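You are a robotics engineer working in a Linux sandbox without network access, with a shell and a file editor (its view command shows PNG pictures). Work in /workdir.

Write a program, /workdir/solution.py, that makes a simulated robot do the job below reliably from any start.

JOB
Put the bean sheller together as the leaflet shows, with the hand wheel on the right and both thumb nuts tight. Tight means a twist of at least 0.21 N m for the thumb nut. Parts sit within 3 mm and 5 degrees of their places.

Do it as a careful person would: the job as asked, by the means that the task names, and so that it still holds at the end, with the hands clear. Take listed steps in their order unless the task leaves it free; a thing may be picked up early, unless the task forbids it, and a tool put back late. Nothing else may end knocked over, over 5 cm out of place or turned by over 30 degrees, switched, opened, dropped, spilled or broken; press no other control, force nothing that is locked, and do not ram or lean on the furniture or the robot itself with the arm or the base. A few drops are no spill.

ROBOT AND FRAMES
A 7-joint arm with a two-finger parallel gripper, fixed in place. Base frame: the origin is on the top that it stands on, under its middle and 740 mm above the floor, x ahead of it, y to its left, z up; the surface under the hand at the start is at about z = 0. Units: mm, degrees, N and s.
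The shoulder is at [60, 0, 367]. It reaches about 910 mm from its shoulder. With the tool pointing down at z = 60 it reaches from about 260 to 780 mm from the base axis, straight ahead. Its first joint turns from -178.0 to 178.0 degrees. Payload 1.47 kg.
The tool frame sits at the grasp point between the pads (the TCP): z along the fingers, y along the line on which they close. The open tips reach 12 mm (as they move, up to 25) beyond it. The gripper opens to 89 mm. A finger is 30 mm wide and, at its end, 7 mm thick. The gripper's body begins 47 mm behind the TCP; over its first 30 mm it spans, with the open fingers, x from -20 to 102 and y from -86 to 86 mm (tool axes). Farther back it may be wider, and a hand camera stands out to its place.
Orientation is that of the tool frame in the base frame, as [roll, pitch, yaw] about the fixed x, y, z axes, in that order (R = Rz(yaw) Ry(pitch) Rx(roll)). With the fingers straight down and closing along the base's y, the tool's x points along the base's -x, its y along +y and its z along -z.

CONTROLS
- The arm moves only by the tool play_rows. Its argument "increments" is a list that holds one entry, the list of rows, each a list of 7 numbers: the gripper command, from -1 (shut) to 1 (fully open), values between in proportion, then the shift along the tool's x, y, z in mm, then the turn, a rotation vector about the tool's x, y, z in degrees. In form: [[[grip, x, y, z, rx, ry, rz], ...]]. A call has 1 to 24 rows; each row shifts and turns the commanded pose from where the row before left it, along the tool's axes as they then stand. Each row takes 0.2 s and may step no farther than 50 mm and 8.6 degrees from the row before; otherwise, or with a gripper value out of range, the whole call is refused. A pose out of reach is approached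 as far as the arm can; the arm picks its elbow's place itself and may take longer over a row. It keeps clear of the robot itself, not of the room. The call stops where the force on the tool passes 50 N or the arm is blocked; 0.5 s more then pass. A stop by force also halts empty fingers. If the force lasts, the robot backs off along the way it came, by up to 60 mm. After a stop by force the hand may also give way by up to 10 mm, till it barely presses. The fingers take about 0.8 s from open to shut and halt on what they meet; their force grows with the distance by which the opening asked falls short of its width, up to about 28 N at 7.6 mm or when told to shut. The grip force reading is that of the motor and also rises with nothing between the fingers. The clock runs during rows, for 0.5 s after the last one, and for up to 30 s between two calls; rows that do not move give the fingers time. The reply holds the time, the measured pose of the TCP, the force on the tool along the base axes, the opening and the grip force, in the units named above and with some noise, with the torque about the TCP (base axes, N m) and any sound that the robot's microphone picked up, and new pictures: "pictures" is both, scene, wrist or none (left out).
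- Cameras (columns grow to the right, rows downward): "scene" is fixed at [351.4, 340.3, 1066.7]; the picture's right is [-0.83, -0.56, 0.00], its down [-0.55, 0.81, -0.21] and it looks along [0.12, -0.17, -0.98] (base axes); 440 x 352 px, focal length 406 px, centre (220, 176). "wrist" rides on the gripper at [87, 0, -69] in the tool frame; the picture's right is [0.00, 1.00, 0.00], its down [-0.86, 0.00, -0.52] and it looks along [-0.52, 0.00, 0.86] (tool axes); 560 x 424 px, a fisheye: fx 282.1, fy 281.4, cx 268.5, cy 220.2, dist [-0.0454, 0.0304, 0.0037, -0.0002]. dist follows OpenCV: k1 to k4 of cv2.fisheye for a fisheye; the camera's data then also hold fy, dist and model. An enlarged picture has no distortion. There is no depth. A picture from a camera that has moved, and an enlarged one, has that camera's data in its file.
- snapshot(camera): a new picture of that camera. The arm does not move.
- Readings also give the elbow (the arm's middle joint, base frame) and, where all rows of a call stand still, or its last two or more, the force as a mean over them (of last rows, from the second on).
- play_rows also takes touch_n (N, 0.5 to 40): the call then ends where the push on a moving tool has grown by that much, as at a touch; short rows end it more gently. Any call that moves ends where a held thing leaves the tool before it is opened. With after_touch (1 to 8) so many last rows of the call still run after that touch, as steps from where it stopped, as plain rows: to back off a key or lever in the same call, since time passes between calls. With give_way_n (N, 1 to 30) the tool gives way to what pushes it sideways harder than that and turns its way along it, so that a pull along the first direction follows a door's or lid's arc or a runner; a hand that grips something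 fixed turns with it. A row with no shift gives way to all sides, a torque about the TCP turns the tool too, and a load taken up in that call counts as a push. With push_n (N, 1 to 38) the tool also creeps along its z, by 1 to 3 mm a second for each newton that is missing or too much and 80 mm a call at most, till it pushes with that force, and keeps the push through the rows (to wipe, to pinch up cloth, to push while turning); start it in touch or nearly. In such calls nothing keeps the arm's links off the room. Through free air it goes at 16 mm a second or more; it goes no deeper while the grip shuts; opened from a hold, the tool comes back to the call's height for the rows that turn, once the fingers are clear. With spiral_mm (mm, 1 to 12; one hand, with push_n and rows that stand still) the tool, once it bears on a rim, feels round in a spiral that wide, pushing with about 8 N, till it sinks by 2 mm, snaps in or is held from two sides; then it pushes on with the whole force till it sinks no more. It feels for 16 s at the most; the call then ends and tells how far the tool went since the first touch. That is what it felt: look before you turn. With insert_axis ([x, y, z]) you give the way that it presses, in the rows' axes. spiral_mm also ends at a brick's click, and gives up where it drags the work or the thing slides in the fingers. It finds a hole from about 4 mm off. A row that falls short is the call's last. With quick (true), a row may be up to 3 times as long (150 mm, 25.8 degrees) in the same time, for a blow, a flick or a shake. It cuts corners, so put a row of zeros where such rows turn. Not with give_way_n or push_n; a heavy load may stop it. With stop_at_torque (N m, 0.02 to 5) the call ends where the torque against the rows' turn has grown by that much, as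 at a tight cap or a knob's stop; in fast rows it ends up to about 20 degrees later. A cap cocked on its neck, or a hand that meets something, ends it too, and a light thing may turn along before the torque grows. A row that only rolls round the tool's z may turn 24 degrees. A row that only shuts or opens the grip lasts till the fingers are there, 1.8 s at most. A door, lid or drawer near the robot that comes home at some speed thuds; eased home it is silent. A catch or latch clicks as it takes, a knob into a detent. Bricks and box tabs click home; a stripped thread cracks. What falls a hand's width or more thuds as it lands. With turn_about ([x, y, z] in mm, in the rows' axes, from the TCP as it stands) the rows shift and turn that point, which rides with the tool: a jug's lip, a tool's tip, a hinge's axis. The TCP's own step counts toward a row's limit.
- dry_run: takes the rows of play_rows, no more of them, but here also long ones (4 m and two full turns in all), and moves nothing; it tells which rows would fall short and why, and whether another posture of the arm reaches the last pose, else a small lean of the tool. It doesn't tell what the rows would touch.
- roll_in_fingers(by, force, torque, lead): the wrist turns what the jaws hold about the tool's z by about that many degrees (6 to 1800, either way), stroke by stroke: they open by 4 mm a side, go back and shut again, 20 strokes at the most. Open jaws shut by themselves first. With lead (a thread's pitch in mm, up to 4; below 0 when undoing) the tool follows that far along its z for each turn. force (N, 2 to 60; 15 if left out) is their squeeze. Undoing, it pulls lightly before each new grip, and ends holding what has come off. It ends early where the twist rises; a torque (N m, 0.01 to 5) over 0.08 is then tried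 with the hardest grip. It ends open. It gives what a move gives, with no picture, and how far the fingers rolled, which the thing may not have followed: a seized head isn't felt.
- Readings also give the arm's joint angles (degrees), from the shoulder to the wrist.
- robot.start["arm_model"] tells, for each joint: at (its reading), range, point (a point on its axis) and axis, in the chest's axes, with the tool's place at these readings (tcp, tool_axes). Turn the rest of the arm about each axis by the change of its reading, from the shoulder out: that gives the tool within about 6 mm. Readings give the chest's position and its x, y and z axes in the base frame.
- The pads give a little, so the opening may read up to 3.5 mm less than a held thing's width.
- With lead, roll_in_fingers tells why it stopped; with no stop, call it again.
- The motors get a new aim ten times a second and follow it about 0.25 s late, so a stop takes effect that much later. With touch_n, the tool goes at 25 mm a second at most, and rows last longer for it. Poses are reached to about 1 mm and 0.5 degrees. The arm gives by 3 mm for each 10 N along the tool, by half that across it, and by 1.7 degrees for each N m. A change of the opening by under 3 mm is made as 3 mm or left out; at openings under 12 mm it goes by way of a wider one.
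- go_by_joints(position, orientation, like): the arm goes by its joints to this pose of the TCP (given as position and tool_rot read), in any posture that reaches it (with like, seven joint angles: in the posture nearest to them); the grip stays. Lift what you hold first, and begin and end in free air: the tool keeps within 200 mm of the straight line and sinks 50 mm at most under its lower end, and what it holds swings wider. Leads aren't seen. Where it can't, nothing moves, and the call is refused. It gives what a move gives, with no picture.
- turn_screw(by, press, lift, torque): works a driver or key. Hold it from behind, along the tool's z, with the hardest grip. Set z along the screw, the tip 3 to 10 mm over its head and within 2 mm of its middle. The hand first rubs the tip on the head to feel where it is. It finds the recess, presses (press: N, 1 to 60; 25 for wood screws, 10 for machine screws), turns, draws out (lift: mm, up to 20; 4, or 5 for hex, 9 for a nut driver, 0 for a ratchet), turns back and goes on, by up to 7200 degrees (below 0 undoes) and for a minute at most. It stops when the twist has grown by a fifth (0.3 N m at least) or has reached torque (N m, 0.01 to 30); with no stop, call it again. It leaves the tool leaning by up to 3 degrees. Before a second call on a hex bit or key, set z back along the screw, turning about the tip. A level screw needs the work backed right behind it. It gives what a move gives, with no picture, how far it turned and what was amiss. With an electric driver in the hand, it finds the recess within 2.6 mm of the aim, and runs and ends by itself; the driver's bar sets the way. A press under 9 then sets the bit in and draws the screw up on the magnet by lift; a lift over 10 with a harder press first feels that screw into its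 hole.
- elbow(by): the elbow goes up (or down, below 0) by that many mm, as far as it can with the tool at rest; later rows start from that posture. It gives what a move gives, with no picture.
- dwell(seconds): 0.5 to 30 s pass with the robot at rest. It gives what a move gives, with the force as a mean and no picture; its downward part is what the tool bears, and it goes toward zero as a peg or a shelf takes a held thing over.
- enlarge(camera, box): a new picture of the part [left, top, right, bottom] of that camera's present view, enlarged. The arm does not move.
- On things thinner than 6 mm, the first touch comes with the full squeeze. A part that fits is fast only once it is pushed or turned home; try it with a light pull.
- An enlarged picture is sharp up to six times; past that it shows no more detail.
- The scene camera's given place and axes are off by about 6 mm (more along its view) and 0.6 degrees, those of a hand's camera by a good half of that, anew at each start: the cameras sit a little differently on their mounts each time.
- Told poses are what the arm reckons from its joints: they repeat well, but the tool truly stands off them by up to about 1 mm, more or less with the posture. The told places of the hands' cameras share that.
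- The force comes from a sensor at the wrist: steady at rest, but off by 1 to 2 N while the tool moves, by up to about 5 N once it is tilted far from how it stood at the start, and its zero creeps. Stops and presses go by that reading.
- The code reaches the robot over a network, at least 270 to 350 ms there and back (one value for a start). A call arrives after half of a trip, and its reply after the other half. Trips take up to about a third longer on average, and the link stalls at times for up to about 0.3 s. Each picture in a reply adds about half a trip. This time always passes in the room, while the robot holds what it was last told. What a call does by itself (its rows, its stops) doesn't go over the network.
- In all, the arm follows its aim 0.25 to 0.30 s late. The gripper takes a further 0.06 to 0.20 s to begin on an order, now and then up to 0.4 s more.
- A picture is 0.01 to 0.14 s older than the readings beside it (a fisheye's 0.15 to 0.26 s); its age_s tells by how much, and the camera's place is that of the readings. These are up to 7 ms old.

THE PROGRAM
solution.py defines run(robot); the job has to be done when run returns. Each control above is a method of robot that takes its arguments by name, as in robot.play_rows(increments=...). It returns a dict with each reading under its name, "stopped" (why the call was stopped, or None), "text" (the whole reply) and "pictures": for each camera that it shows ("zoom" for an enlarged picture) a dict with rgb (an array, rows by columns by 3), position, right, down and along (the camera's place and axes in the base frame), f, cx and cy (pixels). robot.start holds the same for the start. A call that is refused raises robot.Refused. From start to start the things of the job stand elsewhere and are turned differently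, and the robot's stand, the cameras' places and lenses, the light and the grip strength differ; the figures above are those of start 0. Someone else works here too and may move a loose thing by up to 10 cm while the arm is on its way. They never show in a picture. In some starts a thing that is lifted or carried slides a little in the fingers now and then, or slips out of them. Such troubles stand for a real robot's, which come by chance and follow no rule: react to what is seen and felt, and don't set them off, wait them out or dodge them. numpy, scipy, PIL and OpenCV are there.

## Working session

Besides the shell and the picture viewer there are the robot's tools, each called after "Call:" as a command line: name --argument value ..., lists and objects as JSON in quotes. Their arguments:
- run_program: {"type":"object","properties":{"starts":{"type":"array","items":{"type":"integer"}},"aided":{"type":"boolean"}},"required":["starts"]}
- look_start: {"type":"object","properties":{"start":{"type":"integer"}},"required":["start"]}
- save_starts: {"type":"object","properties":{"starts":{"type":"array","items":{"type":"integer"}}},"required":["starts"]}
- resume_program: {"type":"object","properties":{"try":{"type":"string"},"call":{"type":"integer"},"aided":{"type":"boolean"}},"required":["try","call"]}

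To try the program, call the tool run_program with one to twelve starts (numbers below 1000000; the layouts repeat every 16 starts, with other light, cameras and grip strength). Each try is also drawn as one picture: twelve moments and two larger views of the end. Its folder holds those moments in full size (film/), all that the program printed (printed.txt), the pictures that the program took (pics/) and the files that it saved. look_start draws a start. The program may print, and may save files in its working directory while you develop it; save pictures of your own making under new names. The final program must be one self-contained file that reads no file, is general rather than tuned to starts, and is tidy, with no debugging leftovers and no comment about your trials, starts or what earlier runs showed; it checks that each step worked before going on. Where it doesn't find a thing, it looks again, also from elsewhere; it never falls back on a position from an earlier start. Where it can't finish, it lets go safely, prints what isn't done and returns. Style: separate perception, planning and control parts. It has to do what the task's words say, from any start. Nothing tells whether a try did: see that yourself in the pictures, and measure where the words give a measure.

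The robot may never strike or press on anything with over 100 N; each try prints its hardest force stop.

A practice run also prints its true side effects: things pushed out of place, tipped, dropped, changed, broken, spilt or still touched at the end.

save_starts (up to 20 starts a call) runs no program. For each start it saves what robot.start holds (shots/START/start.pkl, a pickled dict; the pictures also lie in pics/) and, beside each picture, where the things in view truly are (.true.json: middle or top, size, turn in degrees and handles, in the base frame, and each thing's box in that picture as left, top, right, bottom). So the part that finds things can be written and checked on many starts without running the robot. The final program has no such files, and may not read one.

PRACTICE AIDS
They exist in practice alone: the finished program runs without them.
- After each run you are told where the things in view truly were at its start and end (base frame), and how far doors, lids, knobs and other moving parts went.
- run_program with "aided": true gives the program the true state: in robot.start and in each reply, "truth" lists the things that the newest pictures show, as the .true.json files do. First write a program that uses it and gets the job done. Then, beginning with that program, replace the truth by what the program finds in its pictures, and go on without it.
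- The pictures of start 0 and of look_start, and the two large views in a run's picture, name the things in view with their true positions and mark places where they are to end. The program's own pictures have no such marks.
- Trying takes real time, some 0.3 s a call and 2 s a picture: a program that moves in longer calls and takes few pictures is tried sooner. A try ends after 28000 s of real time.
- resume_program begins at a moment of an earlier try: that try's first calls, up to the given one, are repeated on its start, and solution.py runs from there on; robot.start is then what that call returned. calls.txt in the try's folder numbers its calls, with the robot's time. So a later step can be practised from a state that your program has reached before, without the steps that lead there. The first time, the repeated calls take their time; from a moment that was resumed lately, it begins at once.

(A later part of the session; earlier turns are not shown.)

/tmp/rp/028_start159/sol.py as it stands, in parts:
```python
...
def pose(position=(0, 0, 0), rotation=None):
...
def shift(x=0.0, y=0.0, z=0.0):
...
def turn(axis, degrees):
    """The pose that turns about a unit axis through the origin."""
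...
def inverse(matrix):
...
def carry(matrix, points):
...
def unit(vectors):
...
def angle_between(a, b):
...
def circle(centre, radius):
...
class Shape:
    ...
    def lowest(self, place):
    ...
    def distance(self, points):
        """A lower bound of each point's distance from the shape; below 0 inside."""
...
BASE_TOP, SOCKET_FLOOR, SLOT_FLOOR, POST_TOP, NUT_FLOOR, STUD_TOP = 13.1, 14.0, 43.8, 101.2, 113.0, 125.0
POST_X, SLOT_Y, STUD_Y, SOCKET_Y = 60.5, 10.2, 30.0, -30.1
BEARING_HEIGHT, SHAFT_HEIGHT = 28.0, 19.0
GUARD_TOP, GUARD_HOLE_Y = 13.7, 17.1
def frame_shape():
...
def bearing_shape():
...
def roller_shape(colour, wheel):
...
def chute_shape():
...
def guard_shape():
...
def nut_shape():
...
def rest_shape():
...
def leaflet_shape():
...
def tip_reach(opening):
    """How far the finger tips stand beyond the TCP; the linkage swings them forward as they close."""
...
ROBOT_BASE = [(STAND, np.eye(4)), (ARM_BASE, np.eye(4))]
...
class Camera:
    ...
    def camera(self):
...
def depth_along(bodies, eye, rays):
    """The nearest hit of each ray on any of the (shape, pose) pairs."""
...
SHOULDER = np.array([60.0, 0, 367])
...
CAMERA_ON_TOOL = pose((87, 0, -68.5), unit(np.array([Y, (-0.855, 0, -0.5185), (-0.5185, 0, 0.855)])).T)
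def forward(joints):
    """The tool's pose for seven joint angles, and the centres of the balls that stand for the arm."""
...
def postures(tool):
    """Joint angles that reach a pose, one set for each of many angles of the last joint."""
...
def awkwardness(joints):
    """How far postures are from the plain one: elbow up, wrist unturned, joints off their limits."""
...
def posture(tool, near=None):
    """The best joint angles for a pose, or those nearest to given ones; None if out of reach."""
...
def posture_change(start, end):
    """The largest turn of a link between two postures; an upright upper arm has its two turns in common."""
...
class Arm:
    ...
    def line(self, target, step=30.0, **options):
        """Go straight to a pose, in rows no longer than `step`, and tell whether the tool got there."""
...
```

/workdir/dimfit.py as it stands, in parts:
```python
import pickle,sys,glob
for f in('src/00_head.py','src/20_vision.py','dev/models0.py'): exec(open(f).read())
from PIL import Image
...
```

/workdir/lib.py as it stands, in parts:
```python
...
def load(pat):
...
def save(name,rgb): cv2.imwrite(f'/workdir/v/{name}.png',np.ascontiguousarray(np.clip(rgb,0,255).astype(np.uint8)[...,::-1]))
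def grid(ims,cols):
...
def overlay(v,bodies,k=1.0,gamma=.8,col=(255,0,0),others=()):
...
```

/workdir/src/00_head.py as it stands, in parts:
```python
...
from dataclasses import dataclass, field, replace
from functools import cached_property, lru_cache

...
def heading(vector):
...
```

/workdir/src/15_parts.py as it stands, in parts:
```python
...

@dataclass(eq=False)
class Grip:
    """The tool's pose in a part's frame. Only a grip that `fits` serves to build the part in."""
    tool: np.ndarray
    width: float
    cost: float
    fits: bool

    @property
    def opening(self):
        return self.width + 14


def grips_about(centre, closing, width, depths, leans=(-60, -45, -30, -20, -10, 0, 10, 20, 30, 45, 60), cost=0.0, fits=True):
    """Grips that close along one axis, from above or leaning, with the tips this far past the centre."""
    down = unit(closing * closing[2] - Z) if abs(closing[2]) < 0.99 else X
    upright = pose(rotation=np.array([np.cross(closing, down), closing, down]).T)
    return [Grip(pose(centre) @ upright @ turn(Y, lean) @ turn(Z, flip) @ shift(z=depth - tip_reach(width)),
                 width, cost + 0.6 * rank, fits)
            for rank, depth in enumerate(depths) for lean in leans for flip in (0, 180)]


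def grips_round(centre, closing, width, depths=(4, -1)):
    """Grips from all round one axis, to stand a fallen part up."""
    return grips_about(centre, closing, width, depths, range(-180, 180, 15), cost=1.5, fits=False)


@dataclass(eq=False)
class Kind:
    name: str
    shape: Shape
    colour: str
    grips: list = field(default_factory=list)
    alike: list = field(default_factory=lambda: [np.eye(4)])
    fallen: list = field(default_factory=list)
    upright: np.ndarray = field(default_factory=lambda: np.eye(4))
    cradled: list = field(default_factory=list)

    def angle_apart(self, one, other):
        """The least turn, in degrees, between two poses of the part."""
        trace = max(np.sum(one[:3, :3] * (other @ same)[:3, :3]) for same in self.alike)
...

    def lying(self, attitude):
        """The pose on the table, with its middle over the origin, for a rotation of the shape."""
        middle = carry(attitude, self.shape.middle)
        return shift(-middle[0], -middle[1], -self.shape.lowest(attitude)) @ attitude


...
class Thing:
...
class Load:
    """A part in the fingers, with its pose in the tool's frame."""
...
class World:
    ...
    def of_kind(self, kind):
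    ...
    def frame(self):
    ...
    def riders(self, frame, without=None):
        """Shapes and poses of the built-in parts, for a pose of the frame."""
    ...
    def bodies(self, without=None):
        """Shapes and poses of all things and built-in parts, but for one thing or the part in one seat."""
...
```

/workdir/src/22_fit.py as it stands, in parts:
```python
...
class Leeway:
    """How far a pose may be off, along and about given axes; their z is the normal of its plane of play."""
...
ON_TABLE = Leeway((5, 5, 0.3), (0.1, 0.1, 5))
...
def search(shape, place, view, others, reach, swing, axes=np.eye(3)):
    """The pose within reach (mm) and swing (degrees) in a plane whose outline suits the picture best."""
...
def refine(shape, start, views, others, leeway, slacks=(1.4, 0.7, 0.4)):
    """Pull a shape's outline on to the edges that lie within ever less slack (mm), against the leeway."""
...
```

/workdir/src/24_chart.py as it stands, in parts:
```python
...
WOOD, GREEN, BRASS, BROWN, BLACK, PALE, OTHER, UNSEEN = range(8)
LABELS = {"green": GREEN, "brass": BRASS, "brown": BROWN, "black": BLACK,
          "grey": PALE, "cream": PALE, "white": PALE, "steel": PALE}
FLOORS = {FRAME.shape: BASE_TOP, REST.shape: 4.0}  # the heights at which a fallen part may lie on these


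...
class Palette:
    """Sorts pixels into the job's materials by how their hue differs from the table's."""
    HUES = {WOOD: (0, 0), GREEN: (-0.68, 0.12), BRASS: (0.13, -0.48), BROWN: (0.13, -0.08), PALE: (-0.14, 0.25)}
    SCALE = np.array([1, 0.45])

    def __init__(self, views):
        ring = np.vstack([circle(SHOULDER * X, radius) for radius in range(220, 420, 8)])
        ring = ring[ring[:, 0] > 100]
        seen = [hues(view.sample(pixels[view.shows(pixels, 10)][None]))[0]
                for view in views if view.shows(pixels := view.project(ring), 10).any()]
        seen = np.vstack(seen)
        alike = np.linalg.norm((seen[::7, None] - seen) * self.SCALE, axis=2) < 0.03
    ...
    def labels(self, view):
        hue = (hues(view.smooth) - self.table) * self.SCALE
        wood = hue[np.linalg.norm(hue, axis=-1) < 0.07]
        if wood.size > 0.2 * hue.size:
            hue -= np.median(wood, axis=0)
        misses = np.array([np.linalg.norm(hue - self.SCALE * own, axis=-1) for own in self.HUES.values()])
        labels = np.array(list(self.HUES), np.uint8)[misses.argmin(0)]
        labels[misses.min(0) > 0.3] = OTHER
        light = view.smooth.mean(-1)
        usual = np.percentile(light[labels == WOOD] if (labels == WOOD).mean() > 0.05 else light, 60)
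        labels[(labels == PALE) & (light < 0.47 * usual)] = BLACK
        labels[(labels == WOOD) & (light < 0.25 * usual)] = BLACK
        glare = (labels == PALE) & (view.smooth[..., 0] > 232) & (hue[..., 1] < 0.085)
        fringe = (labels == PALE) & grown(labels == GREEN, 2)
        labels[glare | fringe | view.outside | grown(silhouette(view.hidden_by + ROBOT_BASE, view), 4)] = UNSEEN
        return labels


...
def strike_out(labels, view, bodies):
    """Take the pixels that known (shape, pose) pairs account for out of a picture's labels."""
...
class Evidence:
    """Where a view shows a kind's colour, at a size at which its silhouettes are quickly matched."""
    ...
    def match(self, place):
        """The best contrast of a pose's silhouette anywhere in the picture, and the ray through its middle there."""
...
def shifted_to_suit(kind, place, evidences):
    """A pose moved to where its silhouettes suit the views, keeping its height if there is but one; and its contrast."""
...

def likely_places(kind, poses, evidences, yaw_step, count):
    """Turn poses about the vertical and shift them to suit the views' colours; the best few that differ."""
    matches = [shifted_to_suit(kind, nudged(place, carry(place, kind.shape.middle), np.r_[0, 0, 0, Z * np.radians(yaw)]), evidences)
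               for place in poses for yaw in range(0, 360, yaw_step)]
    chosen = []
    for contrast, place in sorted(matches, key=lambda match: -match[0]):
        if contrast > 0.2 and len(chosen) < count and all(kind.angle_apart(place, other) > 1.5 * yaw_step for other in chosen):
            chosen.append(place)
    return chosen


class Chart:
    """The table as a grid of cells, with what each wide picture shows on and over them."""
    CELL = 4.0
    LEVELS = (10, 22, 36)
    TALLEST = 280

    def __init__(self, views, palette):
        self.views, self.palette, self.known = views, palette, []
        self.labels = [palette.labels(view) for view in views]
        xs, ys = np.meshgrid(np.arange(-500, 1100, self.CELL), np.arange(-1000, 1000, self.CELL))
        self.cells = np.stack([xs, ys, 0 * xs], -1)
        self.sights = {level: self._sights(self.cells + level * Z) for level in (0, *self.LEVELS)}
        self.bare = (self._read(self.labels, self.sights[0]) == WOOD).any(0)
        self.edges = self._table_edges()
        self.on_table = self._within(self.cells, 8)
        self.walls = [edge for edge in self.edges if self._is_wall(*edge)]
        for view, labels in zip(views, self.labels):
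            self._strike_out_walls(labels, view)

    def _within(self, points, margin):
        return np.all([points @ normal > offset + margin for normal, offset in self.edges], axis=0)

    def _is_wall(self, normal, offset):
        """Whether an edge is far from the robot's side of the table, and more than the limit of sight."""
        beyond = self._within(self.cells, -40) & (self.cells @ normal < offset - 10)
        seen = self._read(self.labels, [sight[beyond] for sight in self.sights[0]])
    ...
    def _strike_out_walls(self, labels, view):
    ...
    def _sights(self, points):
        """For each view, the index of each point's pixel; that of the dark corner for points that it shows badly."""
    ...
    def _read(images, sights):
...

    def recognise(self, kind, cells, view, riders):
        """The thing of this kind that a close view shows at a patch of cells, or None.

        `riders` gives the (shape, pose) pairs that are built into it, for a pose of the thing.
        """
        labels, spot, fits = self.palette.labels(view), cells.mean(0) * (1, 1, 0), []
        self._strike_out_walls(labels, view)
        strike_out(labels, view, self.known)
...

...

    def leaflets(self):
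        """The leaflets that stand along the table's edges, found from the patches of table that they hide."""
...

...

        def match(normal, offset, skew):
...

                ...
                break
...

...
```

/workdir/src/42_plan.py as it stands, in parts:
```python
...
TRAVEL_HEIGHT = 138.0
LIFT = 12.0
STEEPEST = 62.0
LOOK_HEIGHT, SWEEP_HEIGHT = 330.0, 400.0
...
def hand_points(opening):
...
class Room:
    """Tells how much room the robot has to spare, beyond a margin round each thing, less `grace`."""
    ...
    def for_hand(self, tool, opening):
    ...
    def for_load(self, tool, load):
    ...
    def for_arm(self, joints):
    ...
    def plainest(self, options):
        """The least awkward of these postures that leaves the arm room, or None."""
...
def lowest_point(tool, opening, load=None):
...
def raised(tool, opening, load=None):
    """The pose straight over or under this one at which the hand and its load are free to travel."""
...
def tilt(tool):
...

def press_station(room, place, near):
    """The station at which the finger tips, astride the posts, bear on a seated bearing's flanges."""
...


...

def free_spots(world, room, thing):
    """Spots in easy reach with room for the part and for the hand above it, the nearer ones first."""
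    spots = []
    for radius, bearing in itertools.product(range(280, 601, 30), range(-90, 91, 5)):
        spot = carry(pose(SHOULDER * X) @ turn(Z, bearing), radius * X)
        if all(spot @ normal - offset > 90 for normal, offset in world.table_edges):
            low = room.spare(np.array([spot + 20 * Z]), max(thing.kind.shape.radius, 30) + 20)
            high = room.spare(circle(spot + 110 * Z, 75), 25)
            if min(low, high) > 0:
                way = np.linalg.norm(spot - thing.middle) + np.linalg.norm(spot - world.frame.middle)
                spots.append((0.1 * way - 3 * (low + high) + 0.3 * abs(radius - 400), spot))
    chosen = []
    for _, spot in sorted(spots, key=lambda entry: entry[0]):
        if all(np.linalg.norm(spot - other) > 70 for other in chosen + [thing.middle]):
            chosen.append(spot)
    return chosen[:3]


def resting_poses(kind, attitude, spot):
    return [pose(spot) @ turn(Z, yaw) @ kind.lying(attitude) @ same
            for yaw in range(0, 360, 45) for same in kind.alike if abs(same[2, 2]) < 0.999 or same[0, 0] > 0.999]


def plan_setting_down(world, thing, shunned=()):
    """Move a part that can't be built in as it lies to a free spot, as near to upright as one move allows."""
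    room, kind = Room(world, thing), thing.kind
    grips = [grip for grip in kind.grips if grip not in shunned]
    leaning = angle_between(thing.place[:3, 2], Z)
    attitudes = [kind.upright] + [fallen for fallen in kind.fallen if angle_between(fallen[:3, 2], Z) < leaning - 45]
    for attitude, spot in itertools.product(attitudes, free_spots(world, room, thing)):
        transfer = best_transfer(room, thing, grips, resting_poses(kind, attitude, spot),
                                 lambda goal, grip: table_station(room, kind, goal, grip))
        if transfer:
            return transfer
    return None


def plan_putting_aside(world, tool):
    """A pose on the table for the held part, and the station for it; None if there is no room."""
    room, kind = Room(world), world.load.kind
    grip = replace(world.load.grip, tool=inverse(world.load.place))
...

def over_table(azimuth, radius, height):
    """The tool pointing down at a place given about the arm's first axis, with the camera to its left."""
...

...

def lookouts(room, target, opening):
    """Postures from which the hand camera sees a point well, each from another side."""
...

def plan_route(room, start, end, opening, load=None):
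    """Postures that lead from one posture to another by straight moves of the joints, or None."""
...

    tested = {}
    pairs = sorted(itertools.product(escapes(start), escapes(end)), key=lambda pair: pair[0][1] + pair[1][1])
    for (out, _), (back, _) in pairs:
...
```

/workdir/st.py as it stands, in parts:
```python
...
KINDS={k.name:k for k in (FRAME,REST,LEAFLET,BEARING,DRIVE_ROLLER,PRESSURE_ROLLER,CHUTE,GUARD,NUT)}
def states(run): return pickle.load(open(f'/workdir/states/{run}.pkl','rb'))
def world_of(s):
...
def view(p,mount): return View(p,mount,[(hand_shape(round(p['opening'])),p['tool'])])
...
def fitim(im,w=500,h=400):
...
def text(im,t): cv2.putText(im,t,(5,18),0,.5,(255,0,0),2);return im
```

```bash
cd /workdir && python3 - <<'EOF'
import re
def sub(path, old, new, count=1):
    s=open(path).read()
    assert old in s,(path,old[:60])
    open(path,'w').write(s.replace(old,new,count))
def between(path,start,end,new):
    s=open(path).read();i=s.index(start);j=s.index(end,i) if end else len(s)
    open(path,'w').write(s[:i]+new+s[j:])

P='src/15_parts.py'
between(P,'@dataclass(eq=False)\nclass Grip','@dataclass(eq=False)\nclass Thing','''@dataclass(eq=False)
class Grip:
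    """The tool's pose in a part's frame. Only a grip that `fits` serves to build the part in."""
    tool: np.ndarray
    width: float
    cost: float
    fits: bool

    @property
    def opening(self):
        """The least opening at which the fingers are clear of the part."""
        return self.width + 7


def grips_about(centre, closing, width, depths, leans=(-60, -45, -30, -20, -10, 0, 10, 20, 30, 45, 60), cost=0.0):
    """Grips that close along one axis, from above or leaning, with the tips this far past the centre."""
    down = unit(closing * closing[2] - Z) if abs(closing[2]) < 0.99 else X
    upright = pose(rotation=np.array([np.cross(closing, down), closing, down]).T)
    return [Grip(pose(centre) @ upright @ turn(Y, lean) @ turn(Z, flip) @ shift(z=depth - tip_reach(width)),
                 width, cost + 0.6 * rank, True)
            for rank, depth in enumerate(depths) for lean in leans for flip in (0, 180)]


def grips_round(centre, closing, width, depths=(4, -1, -5)):
    """Grips from all round one axis, also with a corner of the pads, to pick a fallen part up."""
    return [Grip(grip.tool @ shift(aside), width, grip.cost + 1.5 + abs(aside) / 9, False)
            for grip in grips_about(centre, closing, width, depths, range(-180, 180, 15)) for aside in (0, -9, 9)]


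def attitudes(pitches, spin=0):
    """Rotations that sample how a part may lean, if it looks alike again after `spin` degrees about its z."""
    return [turn(Y, pitch) @ turn(Z, yaw) for pitch in pitches
            for yaw in np.linspace(0, spin, max(int(spin / 22 * np.sin(np.radians(pitch))), 1), endpoint=False)]


@dataclass(eq=False)
class Kind:
    """A sort of thing. It is `alike` under some rotations, may have any of the `tumbled` attitudes after
    a fall, and stays put on the table in the `resting` ones, of which the first is the upright one."""
    name: str
    shape: Shape
    colour: str
    grips: list = field(default_factory=list)
    alike: list = field(default_factory=lambda: [np.eye(4)])
    tumbled: list = field(default_factory=list)
    resting: list = field(default_factory=lambda: [np.eye(4)])
    cradled: list = field(default_factory=list)

    def angle_apart(self, one, other):
        """The least turn, in degrees, between two poses of the part."""
        trace = max(np.sum(one[:3, :3] * (other @ same)[:3, :3]) for same in self.alike)
        return np.degrees(np.arccos(np.clip((trace - 1) / 2, -1, 1)))

    def lying(self, attitude):
        """The pose on the table, with its middle over the origin, for a rotation of the shape."""
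        middle = carry(attitude, self.shape.middle)
        return shift(-middle[0], -middle[1], -self.shape.lowest(attitude)) @ attitude


def roller_kind(name, colour, wheel):
    grips = []
    for roll in (0, -20, 20, -40, 40):
        closing = turn(X, roll)[:3, 1]
        for x in (18, 0, -18):
            grips += grips_about((x, 0, 0), closing, 27.1, (7, 2), cost=abs(x - 18 * wheel) / 12)
        for x in (-38, 38):
            grips += [replace(grip, fits=False) for grip in grips_about((x, 0, 0), closing, 27.1, (7, 2), cost=5)]
    ends = (0,) if wheel else (0, 180)
    alike = [turn(X, roll) @ turn(Z, end) for end in ends for roll in (0, -20, 20, -40, 40)]
    return Kind(name, roller_shape(colour, wheel), colour, grips, alike, attitudes(range(-90, 91, 15)),
                [turn(Y, -8.4 * wheel)], [shift(z=36)])


def nut_grips():
    """Only a grip along its axis fits, since the wrist has to turn it."""
    grips = []
    for closing in (turn(Z, yaw)[:3, 0] for yaw in range(0, 180, 30)):
        grips += grips_about((0, 0, 12), closing, 27.9, (5, -1), (0,)) + grips_round((0, 0, 12), closing, 27.9, (5, 0))
    return grips


END_FOR_END = [np.eye(4), turn(Z, 180)]
ALL_PITCHES = np.arange(0, 181, 22.5)
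FRAME = Kind("frame", frame_shape(), "green")
REST = Kind("roller rest", rest_shape(), "brown", alike=END_FOR_END)
LEAFLET = Kind("leaflet", leaflet_shape(), "white")
BEARING = Kind("bearing", bearing_shape(), "brass",
               grips_about((0, 0, 20), X, 19.1, (4, 0)) + grips_round((0, 0, 15), X, 19.1)
               + grips_round((0, 0, 19), Y, 34.2) + grips_round((0, 0, 14), Z, 28),
               END_FOR_END, attitudes(ALL_PITCHES, 180), [np.eye(4), turn(X, 68), turn(Y, 90), turn(X, 180)])
DRIVE_ROLLER = roller_kind("drive roller", "black", wheel=True)
PRESSURE_ROLLER = roller_kind("pressure roller", "cream", wheel=False)
CHUTE = Kind("chute", chute_shape(), "grey",
             grips_about((0, 0, 66), X, 60.2, (7,)) + grips_round((0, 0, 64), X, 60.2, (7, 0))
             + grips_round((0, 0, 36), X, 39.4, (4,)) + grips_round((0, 0, 36), Y, 12.2, (4,))
             + grips_round((0, 0, 7), X, 56, (4,)) + grips_round((0, 0, 66), Y, 44.2, (0, -15)),
             END_FOR_END, attitudes(ALL_PITCHES, 180), [np.eye(4), turn(X, 79.3), turn(Y, 87.9), turn(X, 180)])
GUARD = Kind("guard", guard_shape(), "green",
             grips_about((0, -2.5, 27), Y, 13.9, (9, 3, -1))
             + grips_about((0, -2.5, 27), X, 55.8, (9, 3, -1), cost=0.5)
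             + [grip for x in (-48, 0, 48) for grip in grips_round((x, 0, 10), Y, 55, (4,))],
             tumbled=attitudes(ALL_PITCHES, 360))
NUT = Kind("thumb nut", nut_shape(), "black", nut_grips(), [turn(Z, yaw) for yaw in range(0, 360, 30)],
           attitudes(range(0, 181, 15)), [np.eye(4), turn(X, 90), turn(X, 180)])


@dataclass(eq=False)
class Seat:
    """Where a part belongs in the frame, and heights over that: where it starts to enter, under which it
    has surely entered, and to which the hand must be able to bring it, leaning no more than `steepest`."""
    name: str
    kind: Kind
    place: np.ndarray
    entry: float
    entered: float = 2.0
    release: float = 0.0
    steepest: float = 50.0


def bearing_seats(name, floor):
    entry = POST_TOP - floor
    return [Seat(f"{side} {name} bearing", BEARING, shift(x, SLOT_Y, floor), entry, entry - 7, entry - 19, 25.0)
            for side, x in (("left", -POST_X), ("right", POST_X))]


def roller_seat(kind, floor):
    return Seat(kind.name, kind, shift(0, SLOT_Y, floor + SHAFT_HEIGHT), 23.0, 3.0)


UPPER_FLOOR = SLOT_FLOOR + BEARING_HEIGHT
SEATS = [*bearing_seats("lower", SLOT_FLOOR), roller_seat(DRIVE_ROLLER, SLOT_FLOOR),
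         *bearing_seats("upper", UPPER_FLOOR), roller_seat(PRESSURE_ROLLER, UPPER_FLOOR),
         Seat("chute", CHUTE, shift(0, SOCKET_Y, SOCKET_FLOOR), 13.0),
         Seat("guard", GUARD, shift(0, STUD_Y - GUARD_HOLE_Y, POST_TOP), STUD_TOP - POST_TOP),
         *[Seat(f"{side} thumb nut", NUT, shift(x, STUD_Y, NUT_FLOOR), STUD_TOP - NUT_FLOOR, 9.0)
           for side, x in (("left", -POST_X), ("right", POST_X))]]


''')

P='src/24_chart.py'
sub(P,'''FLOORS = {FRAME.shape: BASE_TOP, REST.shape: 4.0}  # the heights at which a fallen part may lie on these
''','')
sub(P,'''    HUES = {WOOD: (0, 0), GREEN: (-0.68, 0.12), BRASS: (0.13, -0.48), BROWN: (0.13, -0.08), PALE: (-0.14, 0.25)}
''','''    HUES = [(WOOD, (0, 0)), (GREEN, (-0.68, 0.12)), (BROWN, (0.13, -0.08)), (PALE, (-0.14, 0.25)),
            (BRASS, (0.13, -0.48)), (BRASS, (-0.33, -0.62)), (BRASS, (0.25, -1.2))]  # brass mirrors green and itself
''')
sub(P,'''for own in self.HUES.values()])
        labels = np.array(list(self.HUES), np.uint8)[misses.argmin(0)]''','''for _, own in self.HUES])
        labels = np.array([label for label, _ in self.HUES], np.uint8)[misses.argmin(0)]''')
between(P,'def likely_places','class Chart','''def likely_places(kind, poses, evidences, yaw_step, count):
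    """Turn poses about the vertical and shift them to suit the views' colours; the best few that differ."""
    matches = [shifted_to_suit(kind, kind.turned(place, Z, yaw), evidences)
               for place in poses for yaw in range(0, 360, yaw_step)]
    chosen = []
    for contrast, place in sorted(matches, key=lambda match: -match[0]):
        if contrast > 0.15 and len(chosen) < count and all(kind.angle_apart(place, other) > 30 for other in chosen):
            chosen.append(place)
    return chosen


def tumbled_places(kind, spot, evidences):
    """The likeliest poses for a part that lies anyhow near a spot."""
    for stride, yaw_step, count in ((3, 45, 1), (1, 20, 8)):
        poses = [pose(spot) @ attitude @ pose(-kind.shape.middle) for attitude in kind.tumbled[::stride]]
        places = likely_places(kind, poses, evidences, yaw_step, count)
        spot = carry(places[0], kind.shape.middle) if places else spot
    for place in places:
        best, place = shifted_to_suit(kind, place, evidences)
        for step, axis, way in itertools.product((7, 4, 2), (Z, X, Y), (-1, 1)):
            contrast, turned = shifted_to_suit(kind, kind.turned(place, axis, way * step), evidences)
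            if contrast > best + 0.003:
                best, place = contrast, turned
        yield place


''')
sub('src/15_parts.py','''    def lying(self, attitude):''','''    def turned(self, place, axis, degrees):
        """A pose turned about an axis of the base through the part's middle."""
        middle = carry(place, self.shape.middle)
        return pose(middle) @ turn(axis, degrees) @ pose(-middle) @ place

    def lying(self, attitude):''')
sub(P,'''    LEVELS = (10, 22, 36)
''','')
sub(P,'''        self.sights = {level: self._sights(self.cells + level * Z) for level in (0, *self.LEVELS)}
        self.bare = (self._read(self.labels, self.sights[0]) == WOOD).any(0)''','''        self.sights, self.layers = self._sights(self.cells), []
        self.bare = (self._read(self.labels, self.sights) == WOOD).any(0)''')
sub(P,'''            self._strike_out_walls(labels, view)

    def _within''','''            self._strike_out_walls(labels, view)
        self.add_layers(self.on_table, (10, 22, 36, 55))

    def add_layers(self, area, levels):
        """Have things looked for at these heights over an area of cells."""
        self.layers += [(level, area, self._sights(self.cells[area] + level * Z)) for level in levels]

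    def _within''')
s=open(P).read().replace('self.sights[0]','self.sights');open(P,'w').write(s)
between(P,'    def recognise(','    def leaflets(','''    def _unclaimed(self, view):
        labels = self.palette.labels(view)
        self._strike_out_walls(labels, view)
        strike_out(labels, view, self.known)
        return labels

    def _best(self, kind, fits, views, labels):
        """The thing for the fit that edges, colours and what it rests on bear out best; None if none convinces."""
        def merit(fit):
            thing, skin = Thing(kind, fit.place), carry(fit.place, kind.shape.skin)
            gap = min([skin[:, 2].min()] + [shape.distance(carry(inverse(place), skin)).min() for shape, place in self.known])
            return (fit.support + agreement(thing, views, labels) + agreement(thing, self.views, self.labels)
                    - np.clip(0.08 * (abs(gap) - 2), 0, 0.25))

        merits = [merit(fit) if fit.support > 0.35 else 0 for fit in fits]
        return Thing(kind, fits[np.argmax(merits)].place) if max(merits, default=0) > 1.3 else None

    def standing(self, kind, spot, view, riders):
        """The thing of this kind that a close view shows upright near a spot, or None.

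        `riders` gives the (shape, pose) pairs that are built into it, for a pose of the thing.
        """
        labels, fits = self._unclaimed(view), []
        evidence = Evidence(kind, view, labels, spot)
        for upright in [kind.lying(kind.resting[0]), *kind.cradled]:
            for place in likely_places(kind, [shift(*spot[:2]) @ upright], [evidence], 10, 3):
                place = search(kind.shape, place, view, self.known + riders(place), 8, 8)
                fits.append(refine(kind.shape, place, [view], self.known + riders(place), ON_TABLE))
        return self._best(kind, fits, [view], [labels])

    def fallen(self, kind, spot, views):
        """The part of this kind that several close views show in any attitude near a spot, or None."""
        labels = [self._unclaimed(view) for view in views]
        evidences = [Evidence(kind, view, image, spot) for view, image in zip(views, labels)]
        fits = [refine(kind.shape, place, views, self.known, Leeway((6, 6, 6), (15, 15, 15)), (3, 2, 1.4, 1, 0.7, 0.4))
                for place in tumbled_places(kind, spot, evidences)]
        return self._best(kind, fits, views, labels)

    def spots(self, kind):
        """Patches of cells where the pictures agree on this kind's colour, with their size against its own."""
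        length, width, _ = kind.shape.high - kind.shape.low
        found = []
        for level, area, sights in self.layers:
            seen, agreed = self._read(self.labels, sights), np.zeros(area.shape, np.uint8)
            votes = (seen == LABELS[kind.colour]).sum(0)
            agreed[area] = (votes >= 2) & (votes >= 0.6 * (seen != UNSEEN).sum(0))
            agreed = cv2.morphologyEx(agreed, cv2.MORPH_OPEN, np.ones((2, 2)))
            count, patches = cv2.connectedComponents(cv2.morphologyEx(agreed, cv2.MORPH_CLOSE, np.ones((3, 3))))
            found += [self.cells[patches == number] + level * Z for number in range(1, count)]
        sized = [(cells, len(cells) * self.CELL ** 2 / (length * width)) for cells in found]
        return [(cells, size) for cells, size in sized if 0.1 < size < 6]

''')
EOF
cat > d1.py <<'EOF'
from st import *
D=pickle.load(open('drops.pkl','rb'))
ims=[];rng=np.random.default_rng(0)
ROWS=[]
_ag=agreement
def agreement(th,v,l):
    r=_ag(th,v,l) if v else .5
    if v: ROWS.append((th,r))
    return r
for i in (eval(sys.argv[1]) if len(sys.argv)>1 else range(len(D))):
    x=D[i];kind=KINDS[x['kind']];t=x['truth'];c=np.array(t['centre'])
    views=[view(p,x['mount']) for p in x['shots']];pal=Palette.__new__(Palette);pal.table=x['table']
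    known=[(KINDS[n].shape,p) for n,p in x['things']]
    hid=lambda v:np.mean(depth_along(known,v.camera[:3,3],unit(circle(c,12)-v.camera[:3,3]))<np.linalg.norm(c-v.camera[:3,3])-12)
    views=sorted(views,key=lambda v:round(hid(v)*3))[:3]
    ch=Chart.__new__(Chart);ch.palette=pal;ch.known=known;ch.edges=x['edges'];ch.views=ch.labels=[]
    ROWS.clear();t0=time.time();th=ch.fallen(kind,c+rng.uniform(-1,1,3)*(6,6,20),views)
    print(i,kind.name,t['tilt'],f'{time.time()-t0:.1f}s','->',th and f't{angle_between(th.place[:3,2],Z):.0f} d{(th.middle-c).round(1)} low {kind.shape.lowest(th.place):.1f}','||',' | '.join(f'{a:.2f} t{angle_between(h.place[:3,2],Z):.0f} d{np.linalg.norm(h.middle-c):.1f}' for h,a in sorted(ROWS,key=lambda r:-r[1])[:3]),flush=True)
    if th: ims+=[text(fitim(overlay(v,[th.body],others=known),250,250),f'{i}') for v in views]
save('pv',grid(ims,6))
EOF
python3 d1.py
```

```text
0 thumb nut 90 3.1s -> t90 d[-0.3  0.2  0.1] low 0.2 || 
1 thumb nut 0 2.1s -> t1 d[-0.7  0.2 -0.4] low 118.5 || 
2 bearing 0 5.6s -> t1 d[-2.4  1.4 -1.2] low 12.7 || 
3 bearing 90 4.3s -> t90 d[-0.   1.  -1.1] low -1.2 || 
4 bearing 90 5.6s -> t90 d[-0.7  1.6 -0.7] low -0.4 || 
5 bearing 0 4.6s -> t0 d[-0.5  1.9 -0.8] low -1.0 || 
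6 pressure roller 126 1.8s -> t12 d[-0.9  0.9  0.2] low 82.9 || 
7 thumb nut 0 3.4s -> t1 d[ 0.2 -0.3 -1.1] low -1.2 || 
8 thumb nut 180 3.6s -> t179 d[ 0.  -0.5 -1. ] low -1.3 || 
9 thumb nut 50 3.3s -> t52 d[ 0.6 -1.9  0. ] low 0.1 || 
10 thumb nut 0 2.3s -> t1 d[ 0.6 -1.9 -0. ] low 118.9 || 
11 bearing 90 4.9s -> t92 d[ 0.3 -2.3  1.8] low 1.2 || 
12 bearing 0 5.1s -> t0 d[ 1.5 -0.2  0.9] low 0.9 || 
13 bearing 90 3.8s -> t90 d[ 1.9 -0.6 -0.2] low 0.1 || 
14 chute 79 3.5s -> t78 d[ 1.1 -0.6 -0.6] low -0.9 || 
15 pressure roller 97 1.6s -> t8 d[ 0.7 -1.4  0.6] low 0.4 || 
```

```bash
cd /workdir && cat > ed.py <<'EOF'
def sub(path, old, new, count=1):
    s=open(path).read()
    assert old in s,(path,old[:60])
    open(path,'w').write(s.replace(old,new,count))
def between(path,start,end,new):
    s=open(path).read();i=s.index(start);j=s.index(end,i) if end else len(s)
    open(path,'w').write(s[:i]+new+s[j:])
EOF
python3 - <<'EOF'
from ed import *
P='src/42_plan.py'
between(P,'@dataclass\nclass Station','def press_station','''@dataclass
class Station:
    """A pose for the tool among the things, and the pose and posture above from which it gets there."""
    tool: np.ndarray
    hover: np.ndarray
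    joints: np.ndarray
    spare: float
    cost: float


def station(room, tool, hover, opening, low=None):
    """The station for a straight way between hover and tool, or None if that is blocked or out of reach."""
    spare = room.AMPLE
    for place in between(tool, hover):
        spare = min(spare, room.for_hand(place, opening))
        if spare <= 0:
            return None
    low = room.plainest(postures(tool)) if low is None else low
    high = None if low is None else posture(hover, low)
    if high is None or posture_change(low, high) > 60:
        return None
    spare = min(spare, room.for_arm(low), room.for_arm(high))
    cost = (tilt(tool) / 25) ** 2 + awkwardness([low, high]).max() + 4 * (1 - min(spare / 15, 1)) ** 2
    return Station(tool, hover, high, spare, cost) if spare > 0 else None


def table_station(room, place, load):
    """The station at which a part is picked up from this place, or put down there."""
    tool = place @ inverse(load.place)
    if tilt(tool) > STEEPEST:
        return None
    rise = max(TRAVEL_HEIGHT - lowest_point(tool, load.grip.width, load), 40)
    found = station(room, tool, tool @ shift(z=rise / tool[2, 2]), load.grip.opening)
    if found and all(room.for_load(step, load) > -1.5 for step in between(shift(z=LIFT) @ tool, found.hover)):
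        return found
    return None


def seat_station(room, place, load, seat):
    """The station at which a held part goes straight down to where it is let go."""
    tool = shift(z=seat.release) @ place @ inverse(load.place)
    hover = raised(tool, load.grip.opening, load)
    if tilt(tool) > seat.steepest or room.for_load(hover, load) <= 0:
        return None
    return station(room, tool, hover, load.grip.opening)


def deepest_push(room, tool, load):
    """How near to a seated pose the tool may push a part that drags, and so slides back in the fingers."""
    free = (height for height in range(-5, 50) if room.for_hand(shift(z=height) @ tool, load.grip.opening) > 0)
    return next(free, 50)


''')
between(P,'@dataclass\nclass Transfer','def over_table','''def free_spots(world, room, thing):
    """Spots in easy reach with room for the part and for the hand above it, the nearer ones first."""
    spots = []
    for radius, bearing in itertools.product(range(280, 601, 30), range(-90, 91, 5)):
        spot = carry(pose(SHOULDER * X) @ turn(Z, bearing), radius * X)
        if all(spot @ normal - offset > 90 for normal, offset in world.table_edges):
            low = room.spare(np.array([spot + 20 * Z]), max(thing.kind.shape.radius, 30) + 20)
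            high = room.spare(circle(spot + 110 * Z, 75), 25)
            if min(low, high) > 0:
                way = np.linalg.norm(spot - thing.middle) + np.linalg.norm(spot - world.frame.middle)
                spots.append((0.1 * way - 3 * (low + high) + 0.3 * abs(radius - 400), spot))
    chosen = []
    for _, spot in sorted(spots, key=lambda entry: entry[0]):
        if all(np.linalg.norm(spot - other) > 70 for other in chosen):
            chosen.append(spot)
    return chosen[:4]


def resting_places(world, room, thing):
    """Sets of poses for a part at free spots: upright ones first, then others with its top towards the robot."""
    kind = thing.kind
    for attitude, spot in itertools.product(kind.resting, free_spots(world, room, thing)):
        facing = heading(SHOULDER - spot) - heading(attitude[:3, 2])
        yaws = (-45, 0, 45) if abs(attitude[2, 2]) < 0.7 else range(0, 360, 45)
        yield [pose(spot) @ turn(Z, facing + yaw) @ kind.lying(attitude) @ same for yaw in yaws for same in kind.alike]


def plan_putting_down(world, tool):
    """The station at which the held part is put on the table, or None if there is no room."""
    room, load = Room(world), world.load
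    for gap in (2, 12):
        for goals in resting_places(world, room, Thing(load.kind, tool @ load.place)):
            stations = [found for goal in goals if (found := table_station(room, shift(z=gap) @ goal, load))]
            if stations:
                return min(stations, key=lambda found: found.cost)
    return None


@lru_cache(maxsize=None)
def clears(kind, grip):
    """Whether the hand keeps off the part itself, but for the pads' faces."""
    return kind.shape.distance(carry(grip.tool, hand_points(round(grip.width + 5)))).min() > 1.0


@dataclass
class Transfer:
    """One pick, and the pose in the frame that the part goes to; None if it is only to be laid down better."""
    thing: Thing
    load: Load
    pick: Station
    place: np.ndarray
    cost: float


def transfer_for(world, room, thing, seat, shunned):
    """The cheapest way to take a part to a seat or, failing that, to where it lies better; or None."""
    kind = thing.kind

    def held_by(grip):
        return Load(kind, inverse(grip.tool), grip)

    @lru_cache(maxsize=None)
    def pick(grip):
        return clears(kind, grip) and table_station(room, thing.place, held_by(grip))

    def cheapest(grips, goals, put, steepest):
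        alongs = np.array([grip.tool[:3, 2] for grip in grips]).reshape(-1, 3)
        tilts = np.degrees(np.arccos(np.clip(-alongs @ np.array([thing.place, *goals])[:, 2, :3].T, -1, 1)))
        bounds = np.array([grip.cost for grip in grips])[:, None] + (tilts[:, :1] ** 2 + tilts[:, 1:] ** 2) / 25 ** 2
        options = np.argwhere((tilts[:, :1] < STEEPEST) & (tilts[:, 1:] < steepest))
        puts, best = {}, (np.inf, None, None)
        for row, column in sorted(options, key=lambda option: bounds[tuple(option)]):
            grip, goal = grips[row], goals[column]
            if bounds[row, column] >= best[0] - 1:
                break
            if pick(grip):
                key = (grip.width, *np.round(goal @ grip.tool, 1).flat)
                puts[key] = puts[key] if key in puts else put(room, goal, held_by(grip))
                if puts[key] and (cost := grip.cost + pick(grip).cost + puts[key].cost) < best[0]:
                    best = cost, grip, goal
        return best

    grips, frame = [grip for grip in kind.grips if grip not in shunned], world.frame.place
    cost, grip, goal = cheapest([grip for grip in grips if grip.fits], [frame @ seat.place @ same for same in kind.alike],
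                                partial(seat_station, seat=seat), seat.steepest - 3)
    if grip:
        return Transfer(thing, held_by(grip), pick(grip), inverse(frame) @ goal, cost)
    for goals in resting_places(world, room, thing):
        cost, grip, _ = cheapest(grips, goals, table_station, STEEPEST - 3)
        if grip:
            return Transfer(thing, held_by(grip), pick(grip), None, cost + 20)
    return None


def plan_transfer(world, seat, tried):
    """The next transfer for a seat, with a part that lies on the frame if there is one; None if there is no way.

    `tried` lists the grips that were used before, each with the middle of its part at the time.
    """
    def shunned(part):
        return [grip for grip, middle in tried if np.linalg.norm(middle - part.middle) < 5]

    parts = world.of_kind(seat.kind)
    on_frame = [part for part in parts if (np.abs(carry(inverse(world.frame.place), part.middle)) < FRAME.shape.high + 25).all()]
    for choice, grace in itertools.product((on_frame, parts), (0.0, 2.5)):
        transfers = [transfer_for(world, Room(world, part, grace), part, seat, shunned(part)) for part in choice]
        if any(transfers):
            return min(filter(None, transfers), key=lambda transfer: transfer.cost)
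    return None


''')
sub(P,'''    tested = {}
    pairs''','''    if spare(end) < -3:
        return None
    tested = {}
    pairs''')
between(P,'def lookouts(','def plan_route','''def lookouts(room, target, opening, screens=()):
    """Postures from which the hand camera sees a point well, each from another side.

    Those come first from which the (shape, pose) pairs in `screens` hide least of what is round the point.
    """
    def hidden(joints):
        eye = (forward(joints)[0] @ CAMERA_ON_TOOL)[:3, 3]
        rays = unit(circle(target, 12) - eye)
        return round(3 * np.mean(depth_along(screens, eye, rays) < np.linalg.norm(target - eye) - 15))

    way, found = target - SHOULDER, []
    radius = np.clip(np.hypot(*way[:2]), 330, 600)
    bases = [posture(over_table(heading(way) + aside, radius - back, LOOK_HEIGHT))
             for back, aside in ((0, 0), (80, 0), (0, 15), (0, -15), (160, 0), (0, 30), (0, -30))]
    for last in (0, 120, -120, 60, -60):
        for joints in (np.r_[base[:6], last] for base in bases if base is not None):
            tool = forward(joints)[0]
            right, down, along = carry(inverse(tool @ CAMERA_ON_TOOL), target)
            in_view = -0.8 * along < down < 0.1 * along and np.hypot(right, down) < along
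            if in_view and min(room.for_hand(tool, opening), room.for_arm(joints)) > 10:
                found.append(joints)
                break
    return sorted(found, key=hidden)


''')
sub('src/00_head.py','cached_property, lru_cache','cached_property, lru_cache, partial')
EOF
cat > p1.py <<'EOF'
# offline planning test on the saved "bring" states
from st import *
for run in sys.argv[1:]:
    for name,arg,b,a,r in states(run):
        if name!='bring': continue
        w=world_of(b);seat=SEATS[arg]
        if w.load or not w.of_kind(seat.kind): print(run,seat.name,'none');continue
        t0=time.time();t=plan_transfer(w,seat,[])
        odd=[f'{angle_between(p.place[:3,2],Z):.0f}@{carry(inverse(w.frame.place),p.middle).round()}' for p in w.of_kind(seat.kind) if angle_between(p.place[:3,2],Z)>10]
        if t is None or t.place is None or odd or time.time()-t0>4 or t.cost>8: print(run,seat.name,f'{time.time()-t0:.1f}s',odd,t and (round(t.cost,1),'fit' if t.place is not None else 'stage',round(tilt(t.pick.tool)),t.load.grip.width,round(t.pick.spare,1)),flush=True)
EOF
time python3 p1.py 028_start145 028_start148 028_start149 028_start150 028_start151 028_start152 028_start154 028_start155 028_start158 028_start159
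```

```text
028_start145 left upper bearing 1.8s [] (np.float64(22.4), 'stage', 15, 34.2, np.float64(19.9))
028_start145 right upper bearing 1.0s [] (np.float64(39.6), 'stage', 45, 19.1, np.float64(0.5))
028_start149 right upper bearing 0.5s ['90@[140.  57.   9.]'] (np.float64(31.9), 'stage', 45, 34.2, np.float64(5.8))
028_start149 right upper bearing 0.4s ['90@[140.  56.  10.]'] (np.float64(31.8), 'stage', 45, 34.2, np.float64(6.0))
028_start151 right lower bearing 0.7s ['90@[119. 339.   9.]'] (np.float64(1.2), 'fit', 0, 19.1, 25.0)
028_start151 left upper bearing 0.7s ['90@[119. 339.   8.]'] (np.float64(1.5), 'fit', 0, 19.1, 25.0)
028_start151 right upper bearing 0.5s ['90@[119. 339.   8.]'] (np.float64(34.3), 'stage', 45, 34.2, np.float64(6.5))
028_start151 chute 0.2s ['79@[ 27. 169.  17.]'] (np.float64(8.4), 'fit', 34, 60.2, np.float64(15.4))
028_start151 guard 0.7s [] (np.float64(10.8), 'fit', 45, 13.9, np.float64(10.2))
028_start152 chute 1.9s ['79@[145. -14.  17.]'] (np.float64(26.5), 'stage', 4, 60.2, np.float64(8.4))
028_start152 chute 1.8s ['79@[145. -14.  17.]'] (np.float64(26.5), 'stage', 4, 60.2, np.float64(8.2))
028_start154 right lower bearing 2.1s ['90@[216. -65.  16.]'] (np.float64(1.9), 'fit', 0, 19.1, np.float64(9.0))
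028_start154 right lower bearing 1.5s ['90@[216. -66.  16.]'] (np.float64(2.6), 'fit', 0, 19.1, np.float64(6.4))
028_start154 left upper bearing 1.1s ['90@[217. -65.  15.]'] (np.float64(22.8), 'stage', 30, 19.1, np.float64(11.9))
028_start154 left upper bearing 1.2s ['90@[401. -46.  16.]'] (np.float64(29.4), 'stage', 15, 19.1, np.float64(3.2))
028_start154 left upper bearing 1.3s ['90@[401. -47.  16.]'] (np.float64(29.3), 'stage', 15, 19.1, np.float64(3.3))
028_start154 left upper bearing 1.3s ['90@[401. -47.  16.]'] (np.float64(29.3), 'stage', 15, 19.1, np.float64(3.4))
028_start155 chute 0.5s ['79@[-179. -116.   18.]'] (np.float64(21.6), 'stage', 4, 60.2, 25.0)
028_start155 chute 0.5s ['79@[-179. -115.   18.]'] (np.float64(21.6), 'stage', 4, 60.2, 25.0)
028_start155 chute 0.5s ['79@[-179. -115.   18.]'] (np.float64(21.6), 'stage', 4, 60.2, 25.0)
028_start159 drive roller 4.0s [] (np.float64(3.6), 'fit', 10, 27.1, np.float64(5.6))
028_start159 drive roller 16.1s [] (np.float64(0.3), 'fit', 0, 27.1, np.float64(11.7))
028_start159 drive roller 12.7s [] (np.float64(0.2), 'fit', 0, 27.1, np.float64(12.4))
real	1m52.126s
user	2m2.731s
sys	0m2.823s
```

```bash
cd /workdir && cat > p2.py <<'EOF'
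from st import *
def top(w,size=600,extra=()):
    im=np.full((size,size,3),235,np.uint8);k=size/1300
    px=lambda p:np.round(np.c_[size/2-p[:,1]*k,size*.75-p[:,0]*k]).astype(np.int32)
    COL=dict(green=(0,140,80),brass=(220,180,0),brown=(150,90,40),black=(30,30,30),grey=(150,150,150),cream=(230,200,150),white=(255,255,255),steel=(120,120,200))
    for sh,T in w.clutter+ROBOT_BASE+w.bodies()+list(extra):
        for pc,c in zip(sh.pieces,sh.colours): h=cv2.convexHull(px(carry(T,pc)));cv2.fillConvexPoly(im,h,COL[c]);cv2.polylines(im,[h],True,(0,0,0),1)
    for n,o in w.table_edges:
        t=np.cross(Z,n);p=px(np.array([n*o+t*2000,n*o-t*2000]));cv2.line(im,tuple(p[0]),tuple(p[1]),(255,0,0),1)
    return im
if __name__=='__main__':
    ims=[]
    for run,nm in (('028_start145','left upper bearing'),('028_start159','drive roller')):
        for name,arg,b,a,r in states(run):
            if name=='bring' and SEATS[arg].name==nm: last=b
        w=world_of(last);seat=[s for s in SEATS if s.name==nm][0]
        print([(carry(inverse(w.frame.place),p.middle).round(),angle_between(p.place[:3,2],Z)) for p in w.of_kind(seat.kind)],len(w.clutter))
        ims.append(top(w))
    save('pv',grid(ims,2))
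    import cProfile,pstats
    pr=cProfile.Profile();pr.enable();plan_transfer(w,seat,[]);pr.disable();pstats.Stats(pr).sort_stats('cumtime').print_stats(14)
EOF
python3 p2.py | cut -c1-150
```

```text
[(array([ -60., -158.,   13.]), 0.08261720759944507), (array([  86., -207.,   13.]), 0.026885263474082505)] 107
[(array([13., 11., 50.]), 0.03321493755842994)] 183
         2775605 function calls in 18.099 seconds

   Ordered by: cumulative time
   List reduced from 218 to 14 due to restriction <14>

   ncalls  tottime  percall  cumtime  percall filename:lineno(function)
        1    0.000    0.000   18.099   18.099 /workdir/src/42_plan.py:264(plan_transfer)
        2    0.000    0.000   18.092    9.046 /workdir/src/42_plan.py:224(transfer_for)
        6    0.191    0.032   17.783    2.964 /workdir/src/42_plan.py:235(cheapest)
      962    0.012    0.000   17.361    0.018 /workdir/src/42_plan.py:231(pick)
      842    0.019    0.000   14.292    0.017 /workdir/src/42_plan.py:114(table_station)
      844    0.020    0.000   13.364    0.016 /workdir/src/42_plan.py:98(station)
     6211    2.103    0.000   10.714    0.002 /workdir/src/42_plan.py:39(spare)
     3791    0.023    0.000    9.955    0.003 /workdir/src/42_plan.py:53(for_hand)
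    12497    3.270    0.000    5.375    0.000 /workdir/src/00_head.py:173(distance)
   230331    4.609    0.000    4.609    0.000 {method 'reduce' of 'numpy.ufunc' objects}
    63032    0.046    0.000    3.649    0.000 {method 'max' of 'numpy.ndarray' objects}
      960    0.309    0.000    3.013    0.003 /workdir/src/42_plan.py:208(clears)
     1042    0.020    0.000    1.991    0.002 /workdir/src/42_plan.py:83(between)
```

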